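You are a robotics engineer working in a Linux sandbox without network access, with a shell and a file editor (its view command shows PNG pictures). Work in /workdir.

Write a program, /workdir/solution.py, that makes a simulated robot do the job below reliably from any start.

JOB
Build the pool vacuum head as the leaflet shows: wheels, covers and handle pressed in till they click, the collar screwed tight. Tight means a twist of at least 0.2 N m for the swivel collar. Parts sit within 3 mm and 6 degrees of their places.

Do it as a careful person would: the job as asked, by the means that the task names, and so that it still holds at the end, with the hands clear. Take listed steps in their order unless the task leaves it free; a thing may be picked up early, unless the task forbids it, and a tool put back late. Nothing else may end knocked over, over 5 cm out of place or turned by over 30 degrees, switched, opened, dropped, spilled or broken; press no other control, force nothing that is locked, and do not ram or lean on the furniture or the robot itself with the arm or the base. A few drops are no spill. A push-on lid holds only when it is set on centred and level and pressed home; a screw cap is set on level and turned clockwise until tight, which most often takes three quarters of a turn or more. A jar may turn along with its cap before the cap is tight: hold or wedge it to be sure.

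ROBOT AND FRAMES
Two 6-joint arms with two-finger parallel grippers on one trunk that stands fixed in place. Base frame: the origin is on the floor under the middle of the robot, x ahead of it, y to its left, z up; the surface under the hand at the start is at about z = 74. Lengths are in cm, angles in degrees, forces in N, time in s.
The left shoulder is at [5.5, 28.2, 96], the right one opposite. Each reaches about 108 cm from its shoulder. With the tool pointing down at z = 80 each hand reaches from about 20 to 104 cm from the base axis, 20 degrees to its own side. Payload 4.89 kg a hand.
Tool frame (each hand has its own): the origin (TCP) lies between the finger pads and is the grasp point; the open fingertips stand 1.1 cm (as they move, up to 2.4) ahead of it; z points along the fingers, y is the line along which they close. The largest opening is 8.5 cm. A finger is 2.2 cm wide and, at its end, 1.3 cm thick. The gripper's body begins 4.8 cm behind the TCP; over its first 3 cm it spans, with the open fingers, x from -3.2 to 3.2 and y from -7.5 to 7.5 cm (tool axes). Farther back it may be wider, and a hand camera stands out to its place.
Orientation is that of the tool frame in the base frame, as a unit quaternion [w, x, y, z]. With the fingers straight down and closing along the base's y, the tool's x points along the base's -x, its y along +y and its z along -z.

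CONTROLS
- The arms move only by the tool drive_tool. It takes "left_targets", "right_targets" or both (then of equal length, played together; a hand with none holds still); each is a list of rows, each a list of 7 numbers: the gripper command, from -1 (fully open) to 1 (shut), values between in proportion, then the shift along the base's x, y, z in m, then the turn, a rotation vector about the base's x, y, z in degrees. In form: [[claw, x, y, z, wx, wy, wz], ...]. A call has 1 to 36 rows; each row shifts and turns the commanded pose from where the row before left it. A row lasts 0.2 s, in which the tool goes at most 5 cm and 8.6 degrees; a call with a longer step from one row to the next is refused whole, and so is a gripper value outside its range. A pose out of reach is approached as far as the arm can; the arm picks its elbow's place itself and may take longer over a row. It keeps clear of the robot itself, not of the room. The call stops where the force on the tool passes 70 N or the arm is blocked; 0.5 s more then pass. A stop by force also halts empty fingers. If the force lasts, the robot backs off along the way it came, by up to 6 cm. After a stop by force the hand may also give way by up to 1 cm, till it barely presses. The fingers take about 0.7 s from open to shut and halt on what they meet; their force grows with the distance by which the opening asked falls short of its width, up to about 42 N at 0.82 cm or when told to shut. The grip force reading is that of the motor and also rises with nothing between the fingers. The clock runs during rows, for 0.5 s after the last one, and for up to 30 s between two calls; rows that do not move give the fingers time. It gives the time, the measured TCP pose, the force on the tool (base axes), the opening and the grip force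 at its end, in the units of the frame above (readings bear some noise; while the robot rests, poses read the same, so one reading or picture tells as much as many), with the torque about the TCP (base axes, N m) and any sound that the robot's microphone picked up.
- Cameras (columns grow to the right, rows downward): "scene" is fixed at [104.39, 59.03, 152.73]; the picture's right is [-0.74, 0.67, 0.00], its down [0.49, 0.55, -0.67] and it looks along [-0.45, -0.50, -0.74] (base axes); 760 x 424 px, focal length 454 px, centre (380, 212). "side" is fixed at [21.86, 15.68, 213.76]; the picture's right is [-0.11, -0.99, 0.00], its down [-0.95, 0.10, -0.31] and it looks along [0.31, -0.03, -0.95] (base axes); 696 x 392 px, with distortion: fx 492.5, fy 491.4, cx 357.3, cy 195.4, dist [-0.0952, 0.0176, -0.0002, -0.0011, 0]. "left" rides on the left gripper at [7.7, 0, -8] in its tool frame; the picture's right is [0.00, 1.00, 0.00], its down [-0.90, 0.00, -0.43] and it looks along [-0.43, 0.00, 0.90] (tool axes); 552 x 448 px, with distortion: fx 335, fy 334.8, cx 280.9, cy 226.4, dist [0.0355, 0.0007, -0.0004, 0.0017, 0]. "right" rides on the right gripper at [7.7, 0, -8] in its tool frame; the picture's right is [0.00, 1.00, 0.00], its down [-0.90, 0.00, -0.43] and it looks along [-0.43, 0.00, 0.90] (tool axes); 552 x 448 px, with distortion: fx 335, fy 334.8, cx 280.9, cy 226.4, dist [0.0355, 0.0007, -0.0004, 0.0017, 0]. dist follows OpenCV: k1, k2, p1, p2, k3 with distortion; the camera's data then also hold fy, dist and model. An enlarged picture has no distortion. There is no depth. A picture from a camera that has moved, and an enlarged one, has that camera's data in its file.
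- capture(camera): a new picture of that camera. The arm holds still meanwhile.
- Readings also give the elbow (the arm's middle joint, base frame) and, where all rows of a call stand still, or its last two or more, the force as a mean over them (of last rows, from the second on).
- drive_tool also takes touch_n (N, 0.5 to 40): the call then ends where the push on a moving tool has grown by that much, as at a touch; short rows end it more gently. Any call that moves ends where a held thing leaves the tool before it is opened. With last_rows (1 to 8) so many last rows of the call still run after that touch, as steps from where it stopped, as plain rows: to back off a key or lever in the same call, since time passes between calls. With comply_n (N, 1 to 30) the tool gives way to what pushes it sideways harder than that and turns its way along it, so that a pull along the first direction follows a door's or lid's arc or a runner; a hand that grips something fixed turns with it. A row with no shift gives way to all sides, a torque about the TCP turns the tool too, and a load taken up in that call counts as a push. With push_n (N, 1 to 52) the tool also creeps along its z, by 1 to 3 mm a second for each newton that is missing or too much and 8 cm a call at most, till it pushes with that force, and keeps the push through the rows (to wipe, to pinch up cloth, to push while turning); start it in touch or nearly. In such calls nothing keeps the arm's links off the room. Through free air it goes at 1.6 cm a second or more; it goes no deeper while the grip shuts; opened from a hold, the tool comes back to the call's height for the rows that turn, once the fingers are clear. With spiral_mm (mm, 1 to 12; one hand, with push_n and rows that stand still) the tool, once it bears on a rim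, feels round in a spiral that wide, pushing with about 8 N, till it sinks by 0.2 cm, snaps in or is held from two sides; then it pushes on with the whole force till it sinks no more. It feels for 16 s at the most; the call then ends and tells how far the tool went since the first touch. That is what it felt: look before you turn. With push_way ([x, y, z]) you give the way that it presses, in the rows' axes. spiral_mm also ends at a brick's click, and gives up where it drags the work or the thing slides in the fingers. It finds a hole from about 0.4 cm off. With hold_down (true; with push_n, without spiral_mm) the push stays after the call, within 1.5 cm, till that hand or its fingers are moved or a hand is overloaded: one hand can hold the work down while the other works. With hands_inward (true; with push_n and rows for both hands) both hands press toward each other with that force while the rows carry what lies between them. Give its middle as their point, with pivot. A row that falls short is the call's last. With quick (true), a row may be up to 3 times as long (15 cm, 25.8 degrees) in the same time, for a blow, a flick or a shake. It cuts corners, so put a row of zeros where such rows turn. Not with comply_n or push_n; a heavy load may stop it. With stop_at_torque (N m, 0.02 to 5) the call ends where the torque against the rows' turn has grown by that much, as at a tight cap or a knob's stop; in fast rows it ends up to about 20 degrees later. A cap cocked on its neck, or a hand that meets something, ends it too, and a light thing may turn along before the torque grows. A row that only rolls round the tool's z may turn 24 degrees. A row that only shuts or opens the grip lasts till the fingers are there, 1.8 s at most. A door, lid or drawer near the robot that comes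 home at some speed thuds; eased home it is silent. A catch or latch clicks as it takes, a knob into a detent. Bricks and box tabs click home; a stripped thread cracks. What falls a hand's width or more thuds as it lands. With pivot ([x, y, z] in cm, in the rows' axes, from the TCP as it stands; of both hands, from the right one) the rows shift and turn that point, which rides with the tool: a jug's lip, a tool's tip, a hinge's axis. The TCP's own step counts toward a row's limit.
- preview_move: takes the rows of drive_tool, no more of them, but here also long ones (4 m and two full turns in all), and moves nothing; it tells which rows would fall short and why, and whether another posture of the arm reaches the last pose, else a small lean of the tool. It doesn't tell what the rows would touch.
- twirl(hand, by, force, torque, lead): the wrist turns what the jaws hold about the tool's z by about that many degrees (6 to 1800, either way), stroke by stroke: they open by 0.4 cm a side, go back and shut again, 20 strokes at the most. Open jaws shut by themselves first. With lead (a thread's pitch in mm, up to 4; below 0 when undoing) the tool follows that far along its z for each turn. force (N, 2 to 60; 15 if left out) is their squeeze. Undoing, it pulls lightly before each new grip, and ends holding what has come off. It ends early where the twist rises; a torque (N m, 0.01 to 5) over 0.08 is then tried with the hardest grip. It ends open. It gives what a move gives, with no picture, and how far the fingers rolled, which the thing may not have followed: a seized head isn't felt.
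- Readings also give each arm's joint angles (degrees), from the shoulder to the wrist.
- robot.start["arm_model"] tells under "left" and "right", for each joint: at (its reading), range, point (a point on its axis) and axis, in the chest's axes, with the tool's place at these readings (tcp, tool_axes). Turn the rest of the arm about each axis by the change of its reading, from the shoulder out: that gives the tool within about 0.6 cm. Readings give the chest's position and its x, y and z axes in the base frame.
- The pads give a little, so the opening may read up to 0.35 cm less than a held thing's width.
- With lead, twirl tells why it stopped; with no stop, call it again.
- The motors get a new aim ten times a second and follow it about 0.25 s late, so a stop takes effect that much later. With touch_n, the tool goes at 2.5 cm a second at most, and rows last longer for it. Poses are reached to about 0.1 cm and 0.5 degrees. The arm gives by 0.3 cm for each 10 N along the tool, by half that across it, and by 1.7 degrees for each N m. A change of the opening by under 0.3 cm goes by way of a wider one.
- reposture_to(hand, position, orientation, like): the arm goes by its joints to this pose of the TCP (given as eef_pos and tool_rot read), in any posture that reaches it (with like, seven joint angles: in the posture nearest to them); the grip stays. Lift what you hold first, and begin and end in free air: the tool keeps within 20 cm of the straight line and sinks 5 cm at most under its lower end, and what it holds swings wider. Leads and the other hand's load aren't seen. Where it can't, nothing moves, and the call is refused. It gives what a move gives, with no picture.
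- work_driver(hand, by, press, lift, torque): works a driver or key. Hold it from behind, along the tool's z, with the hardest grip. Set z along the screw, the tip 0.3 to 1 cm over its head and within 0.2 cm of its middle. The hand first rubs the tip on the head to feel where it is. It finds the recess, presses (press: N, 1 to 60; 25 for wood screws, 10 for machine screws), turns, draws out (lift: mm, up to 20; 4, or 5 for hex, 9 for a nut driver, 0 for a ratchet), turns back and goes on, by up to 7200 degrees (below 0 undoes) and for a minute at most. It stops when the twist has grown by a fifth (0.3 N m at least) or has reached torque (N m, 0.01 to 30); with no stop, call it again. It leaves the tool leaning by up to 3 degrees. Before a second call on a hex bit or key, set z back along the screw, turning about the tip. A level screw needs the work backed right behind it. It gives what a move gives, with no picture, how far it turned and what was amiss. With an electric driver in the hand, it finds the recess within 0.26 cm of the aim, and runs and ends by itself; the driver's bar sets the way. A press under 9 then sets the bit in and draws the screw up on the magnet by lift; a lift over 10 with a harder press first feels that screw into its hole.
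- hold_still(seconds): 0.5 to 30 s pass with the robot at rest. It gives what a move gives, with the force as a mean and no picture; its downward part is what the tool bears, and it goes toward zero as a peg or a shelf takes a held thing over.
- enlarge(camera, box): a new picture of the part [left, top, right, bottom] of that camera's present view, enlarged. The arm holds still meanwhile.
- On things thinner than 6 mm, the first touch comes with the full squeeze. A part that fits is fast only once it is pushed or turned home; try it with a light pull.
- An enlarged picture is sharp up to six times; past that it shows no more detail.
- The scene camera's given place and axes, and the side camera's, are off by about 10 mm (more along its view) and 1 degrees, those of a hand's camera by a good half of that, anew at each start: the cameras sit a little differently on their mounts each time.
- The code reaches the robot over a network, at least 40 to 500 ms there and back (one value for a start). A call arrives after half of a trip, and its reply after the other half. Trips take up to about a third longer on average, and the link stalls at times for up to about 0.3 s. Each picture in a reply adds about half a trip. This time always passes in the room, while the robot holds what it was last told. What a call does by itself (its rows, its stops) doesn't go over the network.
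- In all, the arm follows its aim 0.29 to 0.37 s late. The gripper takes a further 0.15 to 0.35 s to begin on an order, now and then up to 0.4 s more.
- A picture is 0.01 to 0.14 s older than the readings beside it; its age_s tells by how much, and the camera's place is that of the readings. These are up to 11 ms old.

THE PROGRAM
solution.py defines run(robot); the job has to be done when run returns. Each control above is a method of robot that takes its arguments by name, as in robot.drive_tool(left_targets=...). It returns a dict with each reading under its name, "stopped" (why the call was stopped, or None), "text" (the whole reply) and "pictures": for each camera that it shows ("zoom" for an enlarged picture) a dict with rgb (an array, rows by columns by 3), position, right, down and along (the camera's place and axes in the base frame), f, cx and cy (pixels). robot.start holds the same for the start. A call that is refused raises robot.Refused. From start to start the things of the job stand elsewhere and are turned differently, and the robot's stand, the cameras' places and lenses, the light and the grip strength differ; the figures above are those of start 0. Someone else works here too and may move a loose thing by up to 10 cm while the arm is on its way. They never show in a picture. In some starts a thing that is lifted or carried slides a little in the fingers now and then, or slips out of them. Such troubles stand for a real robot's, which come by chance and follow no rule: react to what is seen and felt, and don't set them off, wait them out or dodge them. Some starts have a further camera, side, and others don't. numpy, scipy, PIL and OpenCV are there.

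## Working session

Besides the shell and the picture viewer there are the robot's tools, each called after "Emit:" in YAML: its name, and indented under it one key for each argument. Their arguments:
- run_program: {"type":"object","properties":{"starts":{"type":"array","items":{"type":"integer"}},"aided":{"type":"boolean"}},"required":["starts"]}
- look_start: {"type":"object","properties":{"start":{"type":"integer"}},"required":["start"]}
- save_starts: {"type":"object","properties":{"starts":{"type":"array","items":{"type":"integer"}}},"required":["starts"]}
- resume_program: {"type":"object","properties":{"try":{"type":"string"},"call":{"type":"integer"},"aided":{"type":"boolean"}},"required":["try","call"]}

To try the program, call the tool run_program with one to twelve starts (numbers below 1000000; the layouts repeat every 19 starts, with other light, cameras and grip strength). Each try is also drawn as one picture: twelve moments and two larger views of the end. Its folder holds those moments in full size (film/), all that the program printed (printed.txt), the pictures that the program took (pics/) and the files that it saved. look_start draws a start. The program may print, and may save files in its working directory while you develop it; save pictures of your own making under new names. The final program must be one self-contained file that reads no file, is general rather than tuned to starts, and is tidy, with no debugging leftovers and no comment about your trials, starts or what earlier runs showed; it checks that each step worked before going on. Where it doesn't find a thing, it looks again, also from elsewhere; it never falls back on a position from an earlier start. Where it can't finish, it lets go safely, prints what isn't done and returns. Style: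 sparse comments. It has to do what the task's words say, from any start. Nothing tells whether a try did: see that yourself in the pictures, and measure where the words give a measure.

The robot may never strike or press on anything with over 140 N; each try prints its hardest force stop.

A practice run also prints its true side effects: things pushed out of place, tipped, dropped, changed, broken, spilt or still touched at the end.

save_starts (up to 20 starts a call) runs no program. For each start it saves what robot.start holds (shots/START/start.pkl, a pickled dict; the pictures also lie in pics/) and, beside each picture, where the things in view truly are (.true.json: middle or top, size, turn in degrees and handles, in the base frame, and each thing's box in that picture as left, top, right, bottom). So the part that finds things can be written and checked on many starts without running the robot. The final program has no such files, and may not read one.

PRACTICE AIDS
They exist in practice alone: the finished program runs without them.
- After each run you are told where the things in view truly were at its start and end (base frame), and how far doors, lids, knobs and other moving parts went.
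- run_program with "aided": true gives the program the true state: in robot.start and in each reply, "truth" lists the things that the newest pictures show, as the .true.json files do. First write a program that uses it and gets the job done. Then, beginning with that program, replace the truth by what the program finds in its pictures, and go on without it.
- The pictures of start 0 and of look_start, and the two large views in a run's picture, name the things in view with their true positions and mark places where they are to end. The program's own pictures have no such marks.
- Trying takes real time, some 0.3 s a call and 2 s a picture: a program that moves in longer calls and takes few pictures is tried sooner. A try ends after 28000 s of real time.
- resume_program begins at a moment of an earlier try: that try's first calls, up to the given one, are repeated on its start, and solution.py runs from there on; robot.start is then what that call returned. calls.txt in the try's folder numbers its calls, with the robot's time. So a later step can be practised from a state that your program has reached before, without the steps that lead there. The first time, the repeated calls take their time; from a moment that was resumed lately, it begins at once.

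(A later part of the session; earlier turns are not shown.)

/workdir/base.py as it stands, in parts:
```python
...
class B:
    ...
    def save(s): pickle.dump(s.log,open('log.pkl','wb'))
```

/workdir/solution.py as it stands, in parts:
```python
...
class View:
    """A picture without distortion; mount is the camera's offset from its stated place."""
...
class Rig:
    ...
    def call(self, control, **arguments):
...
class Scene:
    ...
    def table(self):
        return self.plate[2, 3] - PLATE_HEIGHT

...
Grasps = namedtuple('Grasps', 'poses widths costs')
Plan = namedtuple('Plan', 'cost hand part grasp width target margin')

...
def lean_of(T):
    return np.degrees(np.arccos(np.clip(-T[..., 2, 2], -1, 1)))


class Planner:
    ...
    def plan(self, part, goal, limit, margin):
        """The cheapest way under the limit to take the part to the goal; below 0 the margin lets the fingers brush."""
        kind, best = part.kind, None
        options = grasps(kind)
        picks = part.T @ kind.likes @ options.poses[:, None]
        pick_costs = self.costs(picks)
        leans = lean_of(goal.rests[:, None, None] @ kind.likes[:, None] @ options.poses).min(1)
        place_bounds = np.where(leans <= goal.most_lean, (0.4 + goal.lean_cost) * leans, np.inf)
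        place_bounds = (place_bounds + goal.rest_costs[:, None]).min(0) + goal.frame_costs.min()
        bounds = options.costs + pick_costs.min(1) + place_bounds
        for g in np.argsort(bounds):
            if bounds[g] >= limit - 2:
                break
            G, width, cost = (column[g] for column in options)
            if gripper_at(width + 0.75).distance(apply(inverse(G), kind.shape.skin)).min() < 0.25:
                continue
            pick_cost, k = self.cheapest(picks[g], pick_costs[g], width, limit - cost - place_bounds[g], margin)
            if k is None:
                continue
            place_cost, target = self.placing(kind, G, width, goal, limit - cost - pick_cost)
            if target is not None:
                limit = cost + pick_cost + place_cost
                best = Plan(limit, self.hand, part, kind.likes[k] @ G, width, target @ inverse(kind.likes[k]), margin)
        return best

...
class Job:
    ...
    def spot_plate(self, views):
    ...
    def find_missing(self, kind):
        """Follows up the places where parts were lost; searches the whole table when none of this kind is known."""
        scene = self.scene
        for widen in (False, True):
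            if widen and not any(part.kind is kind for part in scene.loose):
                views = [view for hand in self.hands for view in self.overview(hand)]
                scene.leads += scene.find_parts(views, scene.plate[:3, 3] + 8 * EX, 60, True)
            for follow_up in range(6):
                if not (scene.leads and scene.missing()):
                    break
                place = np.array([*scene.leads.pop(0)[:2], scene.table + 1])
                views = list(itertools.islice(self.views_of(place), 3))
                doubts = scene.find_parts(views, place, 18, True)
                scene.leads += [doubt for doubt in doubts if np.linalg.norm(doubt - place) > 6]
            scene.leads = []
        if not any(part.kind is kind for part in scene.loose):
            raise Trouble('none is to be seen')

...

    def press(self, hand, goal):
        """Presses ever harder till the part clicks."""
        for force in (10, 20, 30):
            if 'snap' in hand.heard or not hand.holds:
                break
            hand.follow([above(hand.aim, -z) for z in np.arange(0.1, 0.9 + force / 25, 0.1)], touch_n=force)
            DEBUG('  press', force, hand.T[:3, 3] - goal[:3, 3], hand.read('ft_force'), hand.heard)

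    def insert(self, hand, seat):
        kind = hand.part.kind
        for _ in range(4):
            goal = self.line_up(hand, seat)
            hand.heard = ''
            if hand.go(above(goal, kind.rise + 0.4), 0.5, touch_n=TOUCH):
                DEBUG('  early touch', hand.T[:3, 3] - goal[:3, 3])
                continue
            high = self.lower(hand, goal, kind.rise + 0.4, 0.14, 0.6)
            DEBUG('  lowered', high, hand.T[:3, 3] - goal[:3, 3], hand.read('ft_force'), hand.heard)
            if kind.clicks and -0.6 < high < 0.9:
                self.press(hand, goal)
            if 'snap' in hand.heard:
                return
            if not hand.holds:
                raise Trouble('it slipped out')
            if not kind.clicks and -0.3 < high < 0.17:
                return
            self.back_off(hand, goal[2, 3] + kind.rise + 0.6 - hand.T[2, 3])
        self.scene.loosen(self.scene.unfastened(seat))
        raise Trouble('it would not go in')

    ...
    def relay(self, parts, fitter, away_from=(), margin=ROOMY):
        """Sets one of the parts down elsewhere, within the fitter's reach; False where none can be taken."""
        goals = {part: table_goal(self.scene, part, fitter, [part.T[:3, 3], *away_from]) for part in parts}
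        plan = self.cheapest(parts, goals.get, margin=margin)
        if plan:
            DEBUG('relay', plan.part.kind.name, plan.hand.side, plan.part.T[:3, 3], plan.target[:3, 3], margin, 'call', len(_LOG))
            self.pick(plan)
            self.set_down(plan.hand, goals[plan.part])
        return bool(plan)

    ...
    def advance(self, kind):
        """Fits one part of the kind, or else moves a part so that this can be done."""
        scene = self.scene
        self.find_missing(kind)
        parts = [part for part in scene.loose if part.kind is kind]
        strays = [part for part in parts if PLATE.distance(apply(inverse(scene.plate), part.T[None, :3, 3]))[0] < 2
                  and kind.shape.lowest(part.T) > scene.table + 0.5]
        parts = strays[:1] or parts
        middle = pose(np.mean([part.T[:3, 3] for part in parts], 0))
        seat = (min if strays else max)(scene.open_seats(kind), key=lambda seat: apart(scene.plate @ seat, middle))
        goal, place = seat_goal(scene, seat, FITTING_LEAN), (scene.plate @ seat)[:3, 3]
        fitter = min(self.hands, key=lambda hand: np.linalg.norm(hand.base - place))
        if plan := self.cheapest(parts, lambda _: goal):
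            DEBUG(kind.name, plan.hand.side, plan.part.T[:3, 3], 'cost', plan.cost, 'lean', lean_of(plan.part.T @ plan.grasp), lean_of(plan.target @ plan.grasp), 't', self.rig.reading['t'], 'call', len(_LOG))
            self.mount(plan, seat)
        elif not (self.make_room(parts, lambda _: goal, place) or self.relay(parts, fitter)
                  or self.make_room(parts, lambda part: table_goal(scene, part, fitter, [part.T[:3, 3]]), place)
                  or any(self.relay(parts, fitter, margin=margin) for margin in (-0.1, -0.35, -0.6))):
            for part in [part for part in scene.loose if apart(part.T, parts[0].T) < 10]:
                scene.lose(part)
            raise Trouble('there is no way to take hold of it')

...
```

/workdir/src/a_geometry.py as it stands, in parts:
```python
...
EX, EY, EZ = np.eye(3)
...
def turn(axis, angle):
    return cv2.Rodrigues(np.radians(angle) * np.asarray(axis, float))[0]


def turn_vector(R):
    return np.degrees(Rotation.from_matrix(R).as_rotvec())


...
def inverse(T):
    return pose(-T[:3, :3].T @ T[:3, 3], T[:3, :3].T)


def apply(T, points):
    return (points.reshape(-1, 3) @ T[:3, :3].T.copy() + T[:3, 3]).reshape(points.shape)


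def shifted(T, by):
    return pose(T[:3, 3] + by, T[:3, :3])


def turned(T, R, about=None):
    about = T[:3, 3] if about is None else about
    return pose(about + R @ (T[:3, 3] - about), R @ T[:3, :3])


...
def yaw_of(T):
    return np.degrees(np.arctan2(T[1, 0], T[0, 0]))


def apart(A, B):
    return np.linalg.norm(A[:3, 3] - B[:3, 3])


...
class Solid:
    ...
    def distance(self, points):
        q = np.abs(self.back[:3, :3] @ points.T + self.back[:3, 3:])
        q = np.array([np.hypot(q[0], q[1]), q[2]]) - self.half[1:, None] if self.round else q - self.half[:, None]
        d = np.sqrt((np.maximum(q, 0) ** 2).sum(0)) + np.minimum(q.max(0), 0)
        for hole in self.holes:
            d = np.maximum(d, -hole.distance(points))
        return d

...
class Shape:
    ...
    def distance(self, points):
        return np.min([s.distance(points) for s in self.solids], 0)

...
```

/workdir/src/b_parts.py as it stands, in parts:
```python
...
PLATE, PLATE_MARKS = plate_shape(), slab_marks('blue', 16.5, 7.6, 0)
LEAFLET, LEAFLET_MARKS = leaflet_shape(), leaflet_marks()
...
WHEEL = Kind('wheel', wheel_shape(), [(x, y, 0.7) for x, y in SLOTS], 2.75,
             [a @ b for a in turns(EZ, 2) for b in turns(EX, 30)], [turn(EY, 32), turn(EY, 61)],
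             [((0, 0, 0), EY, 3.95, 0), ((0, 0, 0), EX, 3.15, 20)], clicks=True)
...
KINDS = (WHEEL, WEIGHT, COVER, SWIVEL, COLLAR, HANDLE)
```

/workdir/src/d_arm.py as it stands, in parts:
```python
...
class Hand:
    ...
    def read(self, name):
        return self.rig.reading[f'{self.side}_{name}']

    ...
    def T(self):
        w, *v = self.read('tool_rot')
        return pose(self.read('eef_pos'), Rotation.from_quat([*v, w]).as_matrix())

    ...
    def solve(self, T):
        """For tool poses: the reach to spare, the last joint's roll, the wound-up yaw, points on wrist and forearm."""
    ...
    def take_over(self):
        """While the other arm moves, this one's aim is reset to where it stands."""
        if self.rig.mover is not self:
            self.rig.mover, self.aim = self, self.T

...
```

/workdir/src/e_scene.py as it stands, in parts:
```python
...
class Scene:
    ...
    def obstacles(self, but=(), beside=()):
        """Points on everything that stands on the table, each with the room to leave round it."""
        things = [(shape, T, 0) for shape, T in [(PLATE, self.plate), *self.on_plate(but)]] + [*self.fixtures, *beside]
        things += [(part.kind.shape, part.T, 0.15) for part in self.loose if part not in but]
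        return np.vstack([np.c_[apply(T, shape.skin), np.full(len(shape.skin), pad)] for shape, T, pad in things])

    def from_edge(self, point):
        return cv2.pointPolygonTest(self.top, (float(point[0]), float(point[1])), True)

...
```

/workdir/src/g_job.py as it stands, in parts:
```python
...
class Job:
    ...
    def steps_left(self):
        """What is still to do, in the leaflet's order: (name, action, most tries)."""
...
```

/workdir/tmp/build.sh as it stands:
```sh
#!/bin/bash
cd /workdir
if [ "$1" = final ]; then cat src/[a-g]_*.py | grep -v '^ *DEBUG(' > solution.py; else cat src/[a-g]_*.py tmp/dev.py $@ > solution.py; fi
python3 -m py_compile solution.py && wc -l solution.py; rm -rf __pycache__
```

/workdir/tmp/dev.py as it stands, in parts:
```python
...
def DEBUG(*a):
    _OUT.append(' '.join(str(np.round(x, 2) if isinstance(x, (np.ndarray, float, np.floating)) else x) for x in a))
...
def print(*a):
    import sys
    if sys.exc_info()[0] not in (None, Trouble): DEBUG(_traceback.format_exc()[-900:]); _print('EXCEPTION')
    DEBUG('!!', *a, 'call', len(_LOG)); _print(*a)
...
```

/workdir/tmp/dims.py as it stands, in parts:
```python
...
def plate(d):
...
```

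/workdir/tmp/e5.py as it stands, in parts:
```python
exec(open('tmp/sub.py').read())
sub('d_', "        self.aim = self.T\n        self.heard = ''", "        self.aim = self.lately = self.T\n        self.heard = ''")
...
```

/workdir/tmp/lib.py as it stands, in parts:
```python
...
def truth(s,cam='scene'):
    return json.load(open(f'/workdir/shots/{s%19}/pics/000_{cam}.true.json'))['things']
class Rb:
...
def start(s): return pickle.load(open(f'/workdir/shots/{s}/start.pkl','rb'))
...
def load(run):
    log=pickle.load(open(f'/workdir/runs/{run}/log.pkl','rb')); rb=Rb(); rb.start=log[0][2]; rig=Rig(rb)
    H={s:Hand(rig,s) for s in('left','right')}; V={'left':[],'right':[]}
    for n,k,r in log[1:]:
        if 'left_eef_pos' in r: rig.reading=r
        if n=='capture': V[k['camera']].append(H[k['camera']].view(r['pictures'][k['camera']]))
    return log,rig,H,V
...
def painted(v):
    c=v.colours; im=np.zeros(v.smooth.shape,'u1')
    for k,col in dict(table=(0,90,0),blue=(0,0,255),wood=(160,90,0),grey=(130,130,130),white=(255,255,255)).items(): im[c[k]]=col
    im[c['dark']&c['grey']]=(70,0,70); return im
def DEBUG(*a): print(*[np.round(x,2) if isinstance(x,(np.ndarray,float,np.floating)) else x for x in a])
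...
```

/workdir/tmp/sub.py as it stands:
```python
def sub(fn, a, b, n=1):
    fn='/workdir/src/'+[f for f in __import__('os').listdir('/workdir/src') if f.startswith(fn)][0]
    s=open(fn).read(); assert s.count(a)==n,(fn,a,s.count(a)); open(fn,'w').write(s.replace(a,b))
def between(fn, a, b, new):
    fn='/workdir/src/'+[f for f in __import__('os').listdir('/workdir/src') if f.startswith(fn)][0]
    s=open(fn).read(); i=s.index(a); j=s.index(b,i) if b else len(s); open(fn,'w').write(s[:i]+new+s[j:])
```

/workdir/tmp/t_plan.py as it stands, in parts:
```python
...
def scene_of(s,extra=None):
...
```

View /workdir/tmp/v.png

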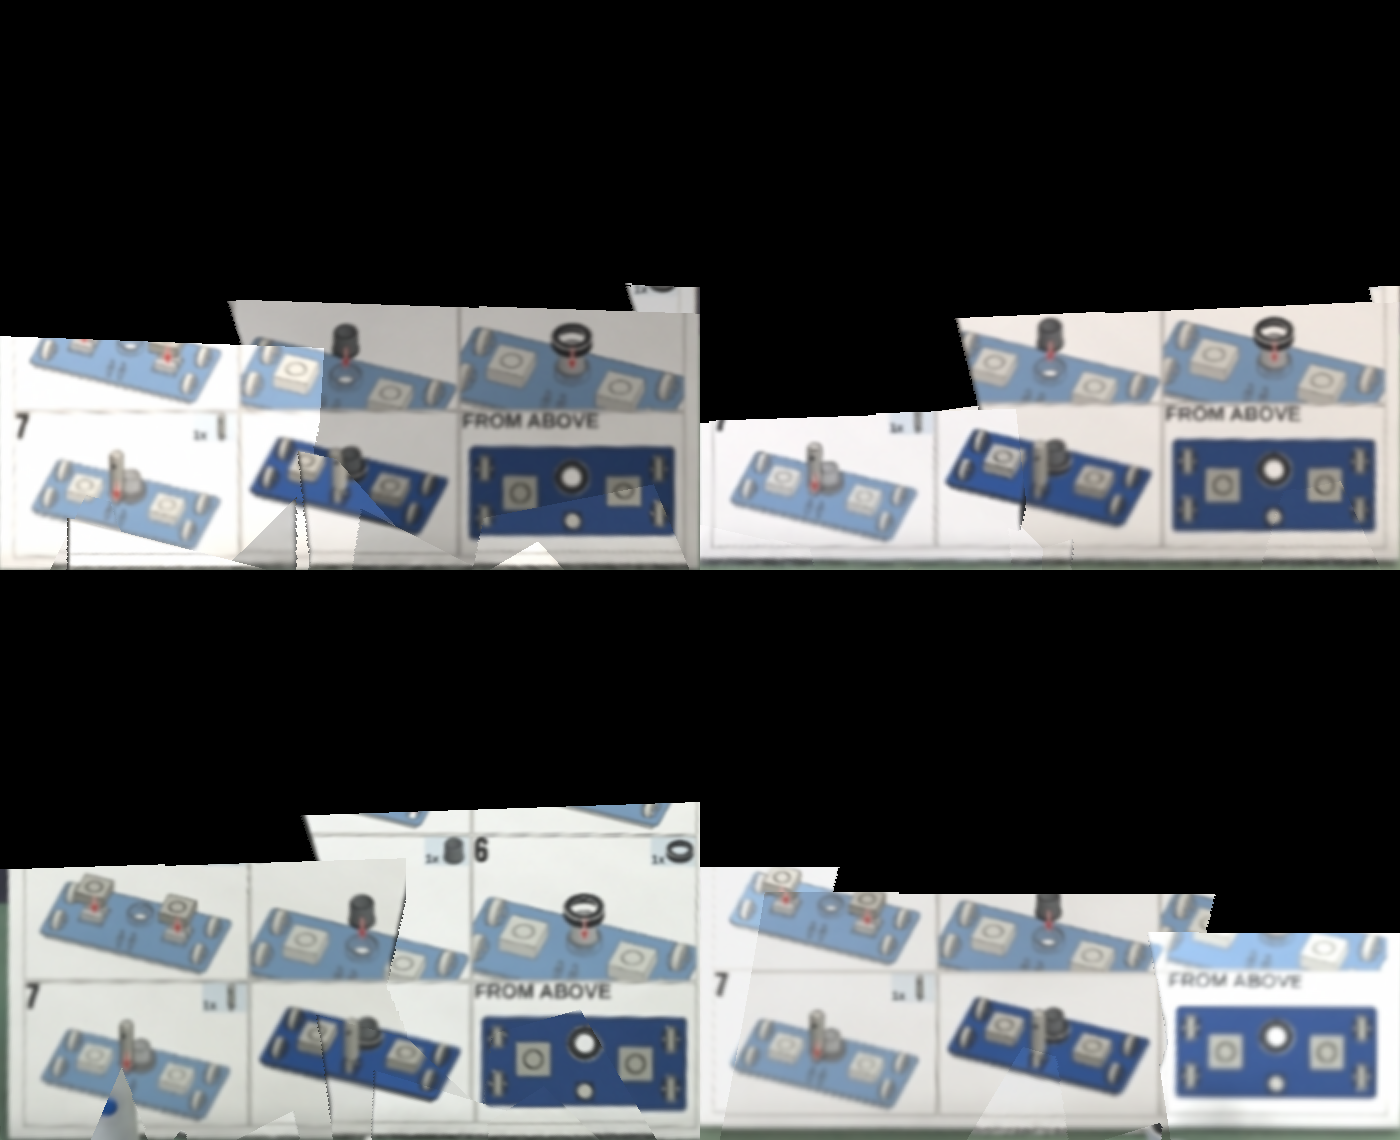

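```bash
cd /workdir; ls runs/00[1-3]*/pics/*zoom.png; python3 - <<'E'
from PIL import Image; import glob
f=sorted(glob.glob('/workdir/runs/00[1-3]*/pics/*zoom.png'))[:6]
ims=[Image.open(x).convert('RGB') for x in f]; print([i.size for i in ims])
W=Image.new('RGB',(1650,900))
for k,i in enumerate(ims): i.thumbnail((550,450)); W.paste(i,(k%3*550,k//3*450))
W.save('/workdir/tmp/v.png')
E
```

```text
runs/002_start0/pics/001_zoom.png
runs/002_start0/pics/002_zoom.png
runs/002_start0/pics/003_zoom.png
runs/002_start0/pics/004_zoom.png
runs/002_start0/pics/005_zoom.png
runs/002_start0/pics/006_zoom.png
[(696, 390), (696, 390), (696, 390), (696, 390), (696, 390), (552, 449)]
```

View /workdir/tmp/v.png

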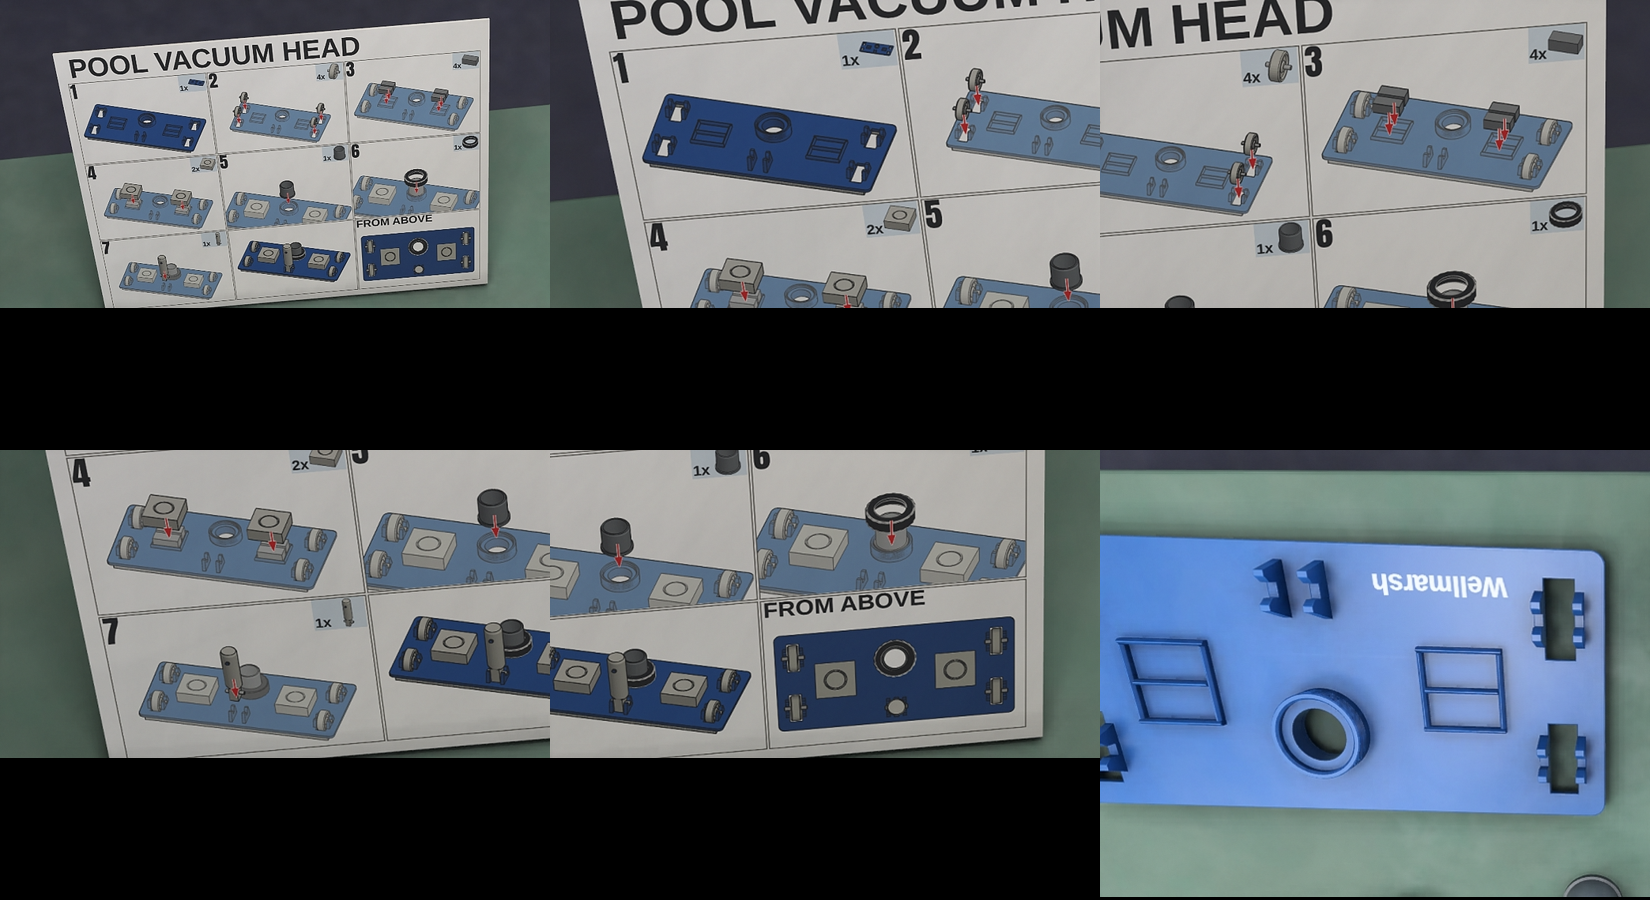

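```bash
cd /workdir; cat > tmp/t_rand.py <<'E'
import sys
__name__='x'; exec(open('tmp/t_plan.py').read())
_LOG=[]; DEBUG=lambda *a:0
def place(h,T):
    q=Rotation.from_matrix(T[:3,:3]).as_quat(); h.rig.reading=dict(h.rig.reading,**{h.side+'_eef_pos':list(T[:3,3]),h.side+'_tool_rot':[q[3],*q[:3]]}); h.aim=T
def follow(self,poses,**o):
    self.take_over(); path=[self.aim]+poses
    for A,B in zip(path,path[1:]):
        assert apart(A,B)<=5.001 and np.linalg.norm(turn_vector(B[:3,:3]@A[:3,:3].T))<=8.6,'row too long'
        if not self.solve(B).spare>-0.5: OUT.append('UNREACH')
    if poses: place(self,poses[-1])
Hand.follow=follow; Hand.holds=property(lambda s:s.part is not None); Hand.gap=property(lambda s:s.width if s.part else s.opening)
Hand.grip=lambda s,o:setattr(s,'opening',o); Hand.drive=lambda s,*a,**k:None
Job.look=lambda s,h:None; Job.refine=lambda *a:True; Job.see_plate=lambda *a:0; Job.see_held=lambda *a:0; Job.inspect=lambda *a:0
def lower(s,h,goal,*a): place(h,goal); return 0
Job.lower=lower; Job.press=lambda s,h,g:setattr(h,'heard','snap'); Job.screw=lambda s,h,g:(place(h,s.scene.plate@g),True)[1]; Job.collar_height=lambda *a:1.25
Job.find_missing=lambda *a:0; Scene.lose=lambda *a:0; Job.survey=lambda s:0
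_relay=Job.relay
def relay(s,*a,**k):
    r=_relay(s,*a,**k)
    if r: OUT.append('R'+s.scene.loose[-1].kind.name[:3]+str(k.get('margin','')))
    return r
Job.relay=relay
def gap(sc,p):
    ob=sc.obstacles([p]); ob=ob[ob[:,2]<sc.table+13]; P=apply(p.T,p.kind.shape.skin)[:,:2]
    return cKDTree(ob[:,:2]).query(P)[0].min()
def randomise(sc,rng,pool):
    parts=sc.loose; sc.loose=[]
    if rng.random()<.3: sc.plate=turned(sc.plate,turn(EZ,180))
    sc.plate=turned(sc.plate,turn(EZ,rng.normal(0,3)))
    for p in [parts[i] for i in rng.permutation(len(parts))]:
        for _ in range(400):
            d=pool[p.kind.name][rng.integers(len(pool[p.kind.name]))]+rng.normal(0,3,2)
            rest=p.kind.rests[2 if p.kind is WHEEL and rng.random()<.04 else 0]
            p.T=shifted(turned(rest,turn(EZ,rng.uniform(0,360))),np.array([*(sc.plate[:2,3]+d),sc.table]))
            inside=PLATE.distance(apply(inverse(sc.plate),np.array([[*p.T[:2,3],75.2]])))[0]<1 or any(s.distance(apply(inverse(T),np.array([[*p.T[:2,3],74.1]])))[0]<1 for s,T,_ in sc.fixtures)
            if not inside and p.T[0,3]<107 and gap(sc,p)>1.5 and sc.from_edge(p.T[:3,3])>4 and all(gap_l(T,p) for s,T,_ in sc.fixtures if s is LEAFLET): break
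        sc.loose.append(p)
def gap_l(T,p): return apply(inverse(T),p.T[:3,3])[0]<-6 or abs(apply(inverse(T),p.T[:3,3])[1])>26
if not os.path.exists('tmp/pool.pkl'):
    pool={k.name:[] for k in KINDS}; gaps=[]
    for s in range(19):
        sc,H=scene_of(s); gaps+=[gap(sc,p) for p in sc.loose]
        for p in sc.loose: pool[p.kind.name].append(p.T[:2,3]-sc.plate[:2,3])
    pickle.dump(pool,open('tmp/pool.pkl','wb')); print(np.percentile(gaps,[0,2,10,50]))
pool=pickle.load(open('tmp/pool.pkl','rb'))
_p=print
def print(*a): OUT.append(str(a[0])[:90])
def one(n):
    global OUT,j
    s=n%19; sc,H=scene_of(s); rb=Rb(); rb.start=start(s); j=Job(rb); j.hands=H; j.rig=H[0].rig; j.scene=sc; OUT=[]; t=time.time()
    if n>=19: randomise(sc,np.random.default_rng(n),pool)
    for st in (j.build,j.withdraw):
        try: st()
        except Trouble as e: OUT.append('STOP '+str(e))
    _p(n,'OK' if not j.steps_left() else 'FAIL',dict(Counter(OUT)),f'{time.time()-t:.0f}s',flush=True)
if sys.argv[0].endswith('t_rand.py'):
    for n in map(int,sys.argv[1:]): one(n)
E
python3 tmp/t_rand.py 0; (timeout 500 python3 tmp/t_rand.py $(seq 19 2 70) > tmp/o1.txt 2>&1 & timeout 500 python3 tmp/t_rand.py $(seq 20 2 70) > tmp/o2.txt 2>&1; wait); cat tmp/o1.txt tmp/o2.txt | cut -c1-260
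```

```text
[0.26157287 1.42971885 2.24633327 4.00345993]
0 OK {} 9s
19 OK {} 9s
21 OK {} 6s
23 OK {'Rwei': 1, 'Rcov': 1} 7s
25 OK {'Rwhe': 1, 'Rwei': 1} 39s
27 OK {'Rwhe': 1} 7s
29 OK {'Rhan': 1, 'Rwei': 1, 'Rcov': 1} 14s
31 OK {} 6s
33 OK {'Rwhe': 1} 34s
35 OK {} 6s
37 OK {'Rwhe': 1, 'Rwei': 1} 40s
39 OK {'Rhan': 1} 44s
41 OK {'Rhan': 1, 'Rcov': 1} 12s
43 OK {'Rhan': 1} 32s
45 OK {} 7s
47 OK {'Rhan': 1, 'Rwei': 1} 17s
49 OK {} 9s
51 OK {'Rswi': 1} 9s
53 OK {} 6s
55 OK {'Rhan': 1} 19s
57 OK {} 7s
59 OK {'Rhan': 1} 20s
61 FAIL {'Rhan': 1, 'fitting the cover: there is no way to take hold of it': 12, 'STOP fitting the cover failed too often': 1} 13s
63 OK {'Rwhe': 2, 'Rhan': 1} 32s
65 OK {'Rhan': 1, 'Rcov': 1} 10s
67 OK {'Rwei': 1} 4s
69 OK {} 21s
20 OK {} 13s
22 OK {'Rwhe': 1, 'Rhan': 1} 24s
24 OK {} 14s
26 OK {} 7s
28 OK {'Rwhe': 2} 26s
30 OK {} 6s
32 OK {} 11s
34 OK {} 12s
36 OK {'Rhan': 1} 63s
38 OK {'Rhan': 1} 19s
40 OK {} 7s
42 OK {} 6s
44 OK {'Rwhe': 1, 'Rcov': 1} 34s
46 OK {'Rwhe': 1} 9s
48 OK {'Rwei': 1, 'Rswi': 1} 7s
50 OK {} 7s
52 OK {'Rwhe': 1} 32s
54 OK {'Rcol': 1, 'Rcov': 1} 8s
56 OK {'Rwhe': 1, 'Rhan': 1} 29s
58 OK {} 4s
60 OK {'Rwei': 1} 6s
62 OK {} 13s
64 OK {} 4s
66 OK {} 4s
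68 OK {} 5s
70 OK {} 6s
```

```bash
cd /workdir; cat > tmp/t4.py <<'E'
import sys; a=sys.argv[1:]; exec(open('tmp/t_rand.py').read())
one(int(a[0])); sc=j.scene
_p('plate',sc.plate[:3,3],[(T[:3,3].round(),round(yaw_of(T))) for s,T,p in sc.fixtures])
for p in sc.loose: _p(p.kind.name,p.T[:3,3].round(1),round(yaw_of(p.T)),[round(np.linalg.norm((h.base-p.T[:3,3])[:2])) for h in j.hands],round(gap(sc,p),1))
E
python3 tmp/t4.py 61 | cut -c1-200; python3 - <<'E'
import pickle,numpy as np
exec(open('/workdir/tmp/lib.py').read())
B=np.array([[5.5,28.2],[5.5,-28.2]])
d={}
for s in range(19):
    for t in truth(s):
        d.setdefault(t['name'],[]).append(np.linalg.norm(B-t['centre'][:2],axis=1).min())
for k,v in d.items(): print(k,np.sort(v)[-4:].round())
E
```

```text
61 FAIL {'Rhan': 1, 'fitting the cover: there is no way to take hold of it': 12, 'STOP fitting the cover failed too often': 1} 17s
plate [75.6  8.1 75.4] [(array([102.,  16.,  74.]), -12), (array([79., 36., 74.]), 89)]
cover [103.9 -12.5  75.2] -111 [112, 102] 3.4
collar [ 80.6 -28.6  74.9] 30 [103, 76] 17.5
swivel [95.2 12.8 76. ] -30 [94, 105] 4.3
handle [84.6 53.1 79.9] -30 [79, 123] 10.2
vacuum plate [73. 73. 75. 75.]
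steel weight [89. 90. 90. 96.]
hose swivel [92. 92. 94. 96.]
vacuum wheel [ 91.  91.  95. 101.]
weight cover [90. 92. 93. 97.]
swivel collar [92. 92. 93. 94.]
pole handle [82. 86. 89. 92.]
parts holder [74. 74. 74. 78.]
```

```bash
cd /workdir; cp -r src tmp/src_bak2; tmp/build.sh final; python3 -m pyflakes solution.py 2>&1 | head; awk 'length>120{print FILENAME":"NR": "length": "$0}' solution.py; grep -n "DEBUG\|_LOG\|truth" solution.py; python3 - <<'E'
import ast,re
s=open('/workdir/solution.py').read(); t=ast.parse(s)
names=set()
for n in ast.walk(t):
    if isinstance(n,(ast.FunctionDef,ast.ClassDef)): names.add(n.name)
    if isinstance(n,ast.Name) and isinstance(n.ctx,ast.Store): names.add(n.id)
    if isinstance(n,ast.Attribute) and isinstance(n.ctx,ast.Store): names.add(n.attr)
print([n for n in names if len(re.findall(r'\b'+n+r'\b',s))<2])
for f in ast.walk(t):
    if isinstance(f,ast.FunctionDef):
        st={n.id for n in ast.walk(f) if isinstance(n,ast.Name) and isinstance(n.ctx,ast.Store)}|{a.arg for a in f.args.args}
        ld={n.id for n in ast.walk(f) if isinstance(n,ast.Name) and isinstance(n.ctx,ast.Load)}
        if st-ld-{'_','self'}: print(f.name,st-ld-{'_','self'})
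E
grep -n "'dark'\|'white'\|\.target\b" solution.py
```

```text
1732 solution.py
python3.13: No module named pyflakes
solution.py:909: 121:         """Fits the plate and the camera's mount to the views, first to those that show it best; True where all agree."""
solution.py:1324: 122:             self.spot_plate(views[-1:] + [View(self.rig.call('capture', camera='scene')['pictures']['scene'], np.eye(4))])
solution.py:1699: 122:                 steps.append((f'fitting the {kind.name}', functools.partial(self.advance, kind), 3 * len(kind.seats) + 7))
['follow_up', 'run']
sweep {'score'}
find_missing {'follow_up'}
press {'goal'}
299:    return [('white', 0.5, board), ('table', -0.5, board), ('table', 0.5, around), ('grey', -0.5, around)]
410:                'white': grey & (self.smooth[..., 1] > table[1]), 'dark': self.smooth[..., 1] < 0.6 * table[1]}
```

```bash
cd /workdir; cat > tmp/e.py <<'E'
exec(open('tmp/sub.py').read())
sub('c',""",
                'white': grey & (self.smooth[..., 1] > table[1]), 'dark': self.smooth[..., 1] < 0.6 * table[1]}""",""",
                'white': grey & (self.smooth[..., 1] > table[1])}""")
sub('e','''"""Fits the plate and the camera's mount to the views, first to those that show it best; True where all agree."""''',
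 '''"""Fits the plate and the camera's mount to the views, the clearest first; True where all agree."""''')
sub('g',"""            self.spot_plate(views[-1:] + [View(self.rig.call('capture', camera='scene')['pictures']['scene'], np.eye(4))])
""","""            picture = self.rig.call('capture', camera='scene')['pictures']['scene']
            self.spot_plate([views[-1], View(picture, np.eye(4))])
""")
sub('g',"""                steps.append((f'fitting the {kind.name}', functools.partial(self.advance, kind), 3 * len(kind.seats) + 7))
""","""                advance = functools.partial(self.advance, kind)
                steps.append((f'fitting the {kind.name}', advance, 3 * len(kind.seats) + 7))
""")
sub('g',"for follow_up in range(6):","for _ in range(6):")
sub('g',"def press(self, hand, goal):","def press(self, hand):")
sub('g',"self.press(hand, goal)","self.press(hand)")
sub('g',"DEBUG('  press', force, hand.T[:3, 3] - goal[:3, 3],","DEBUG('  press', force, hand.T[:3, 3],")
sub('f',"'cost hand part grasp width target margin'","'cost hand part grasp width margin'")
sub('f',"kind.likes[k] @ G, width, target @ inverse(kind.likes[k]), margin)","kind.likes[k] @ G, width, margin)")
sub('g',"plan.part.T[:3, 3], plan.target[:3, 3], margin,","plan.part.T[:3, 3], margin,")
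sub('g',"lean_of(plan.part.T @ plan.grasp), lean_of(plan.target @ plan.grasp),","lean_of(plan.part.T @ plan.grasp),")
E
python3 tmp/e.py; sed -i 's/Job.press=lambda s,h,g:/Job.press=lambda s,h:/' tmp/t_rand.py; sed -i "s/im\[c\['dark'\]&c\['grey'\]\]=(70,0,70); //" tmp/lib.py; python3 tmp/t_rand.py 1 23; tmp/build.sh final; awk 'length>120' solution.py; cp solution.py tmp/final_v1.py
```

```text
1 OK {'Rcov': 1} 14s
23 OK {'Rwei': 1, 'Rcov': 1} 9s
1734 solution.py
```

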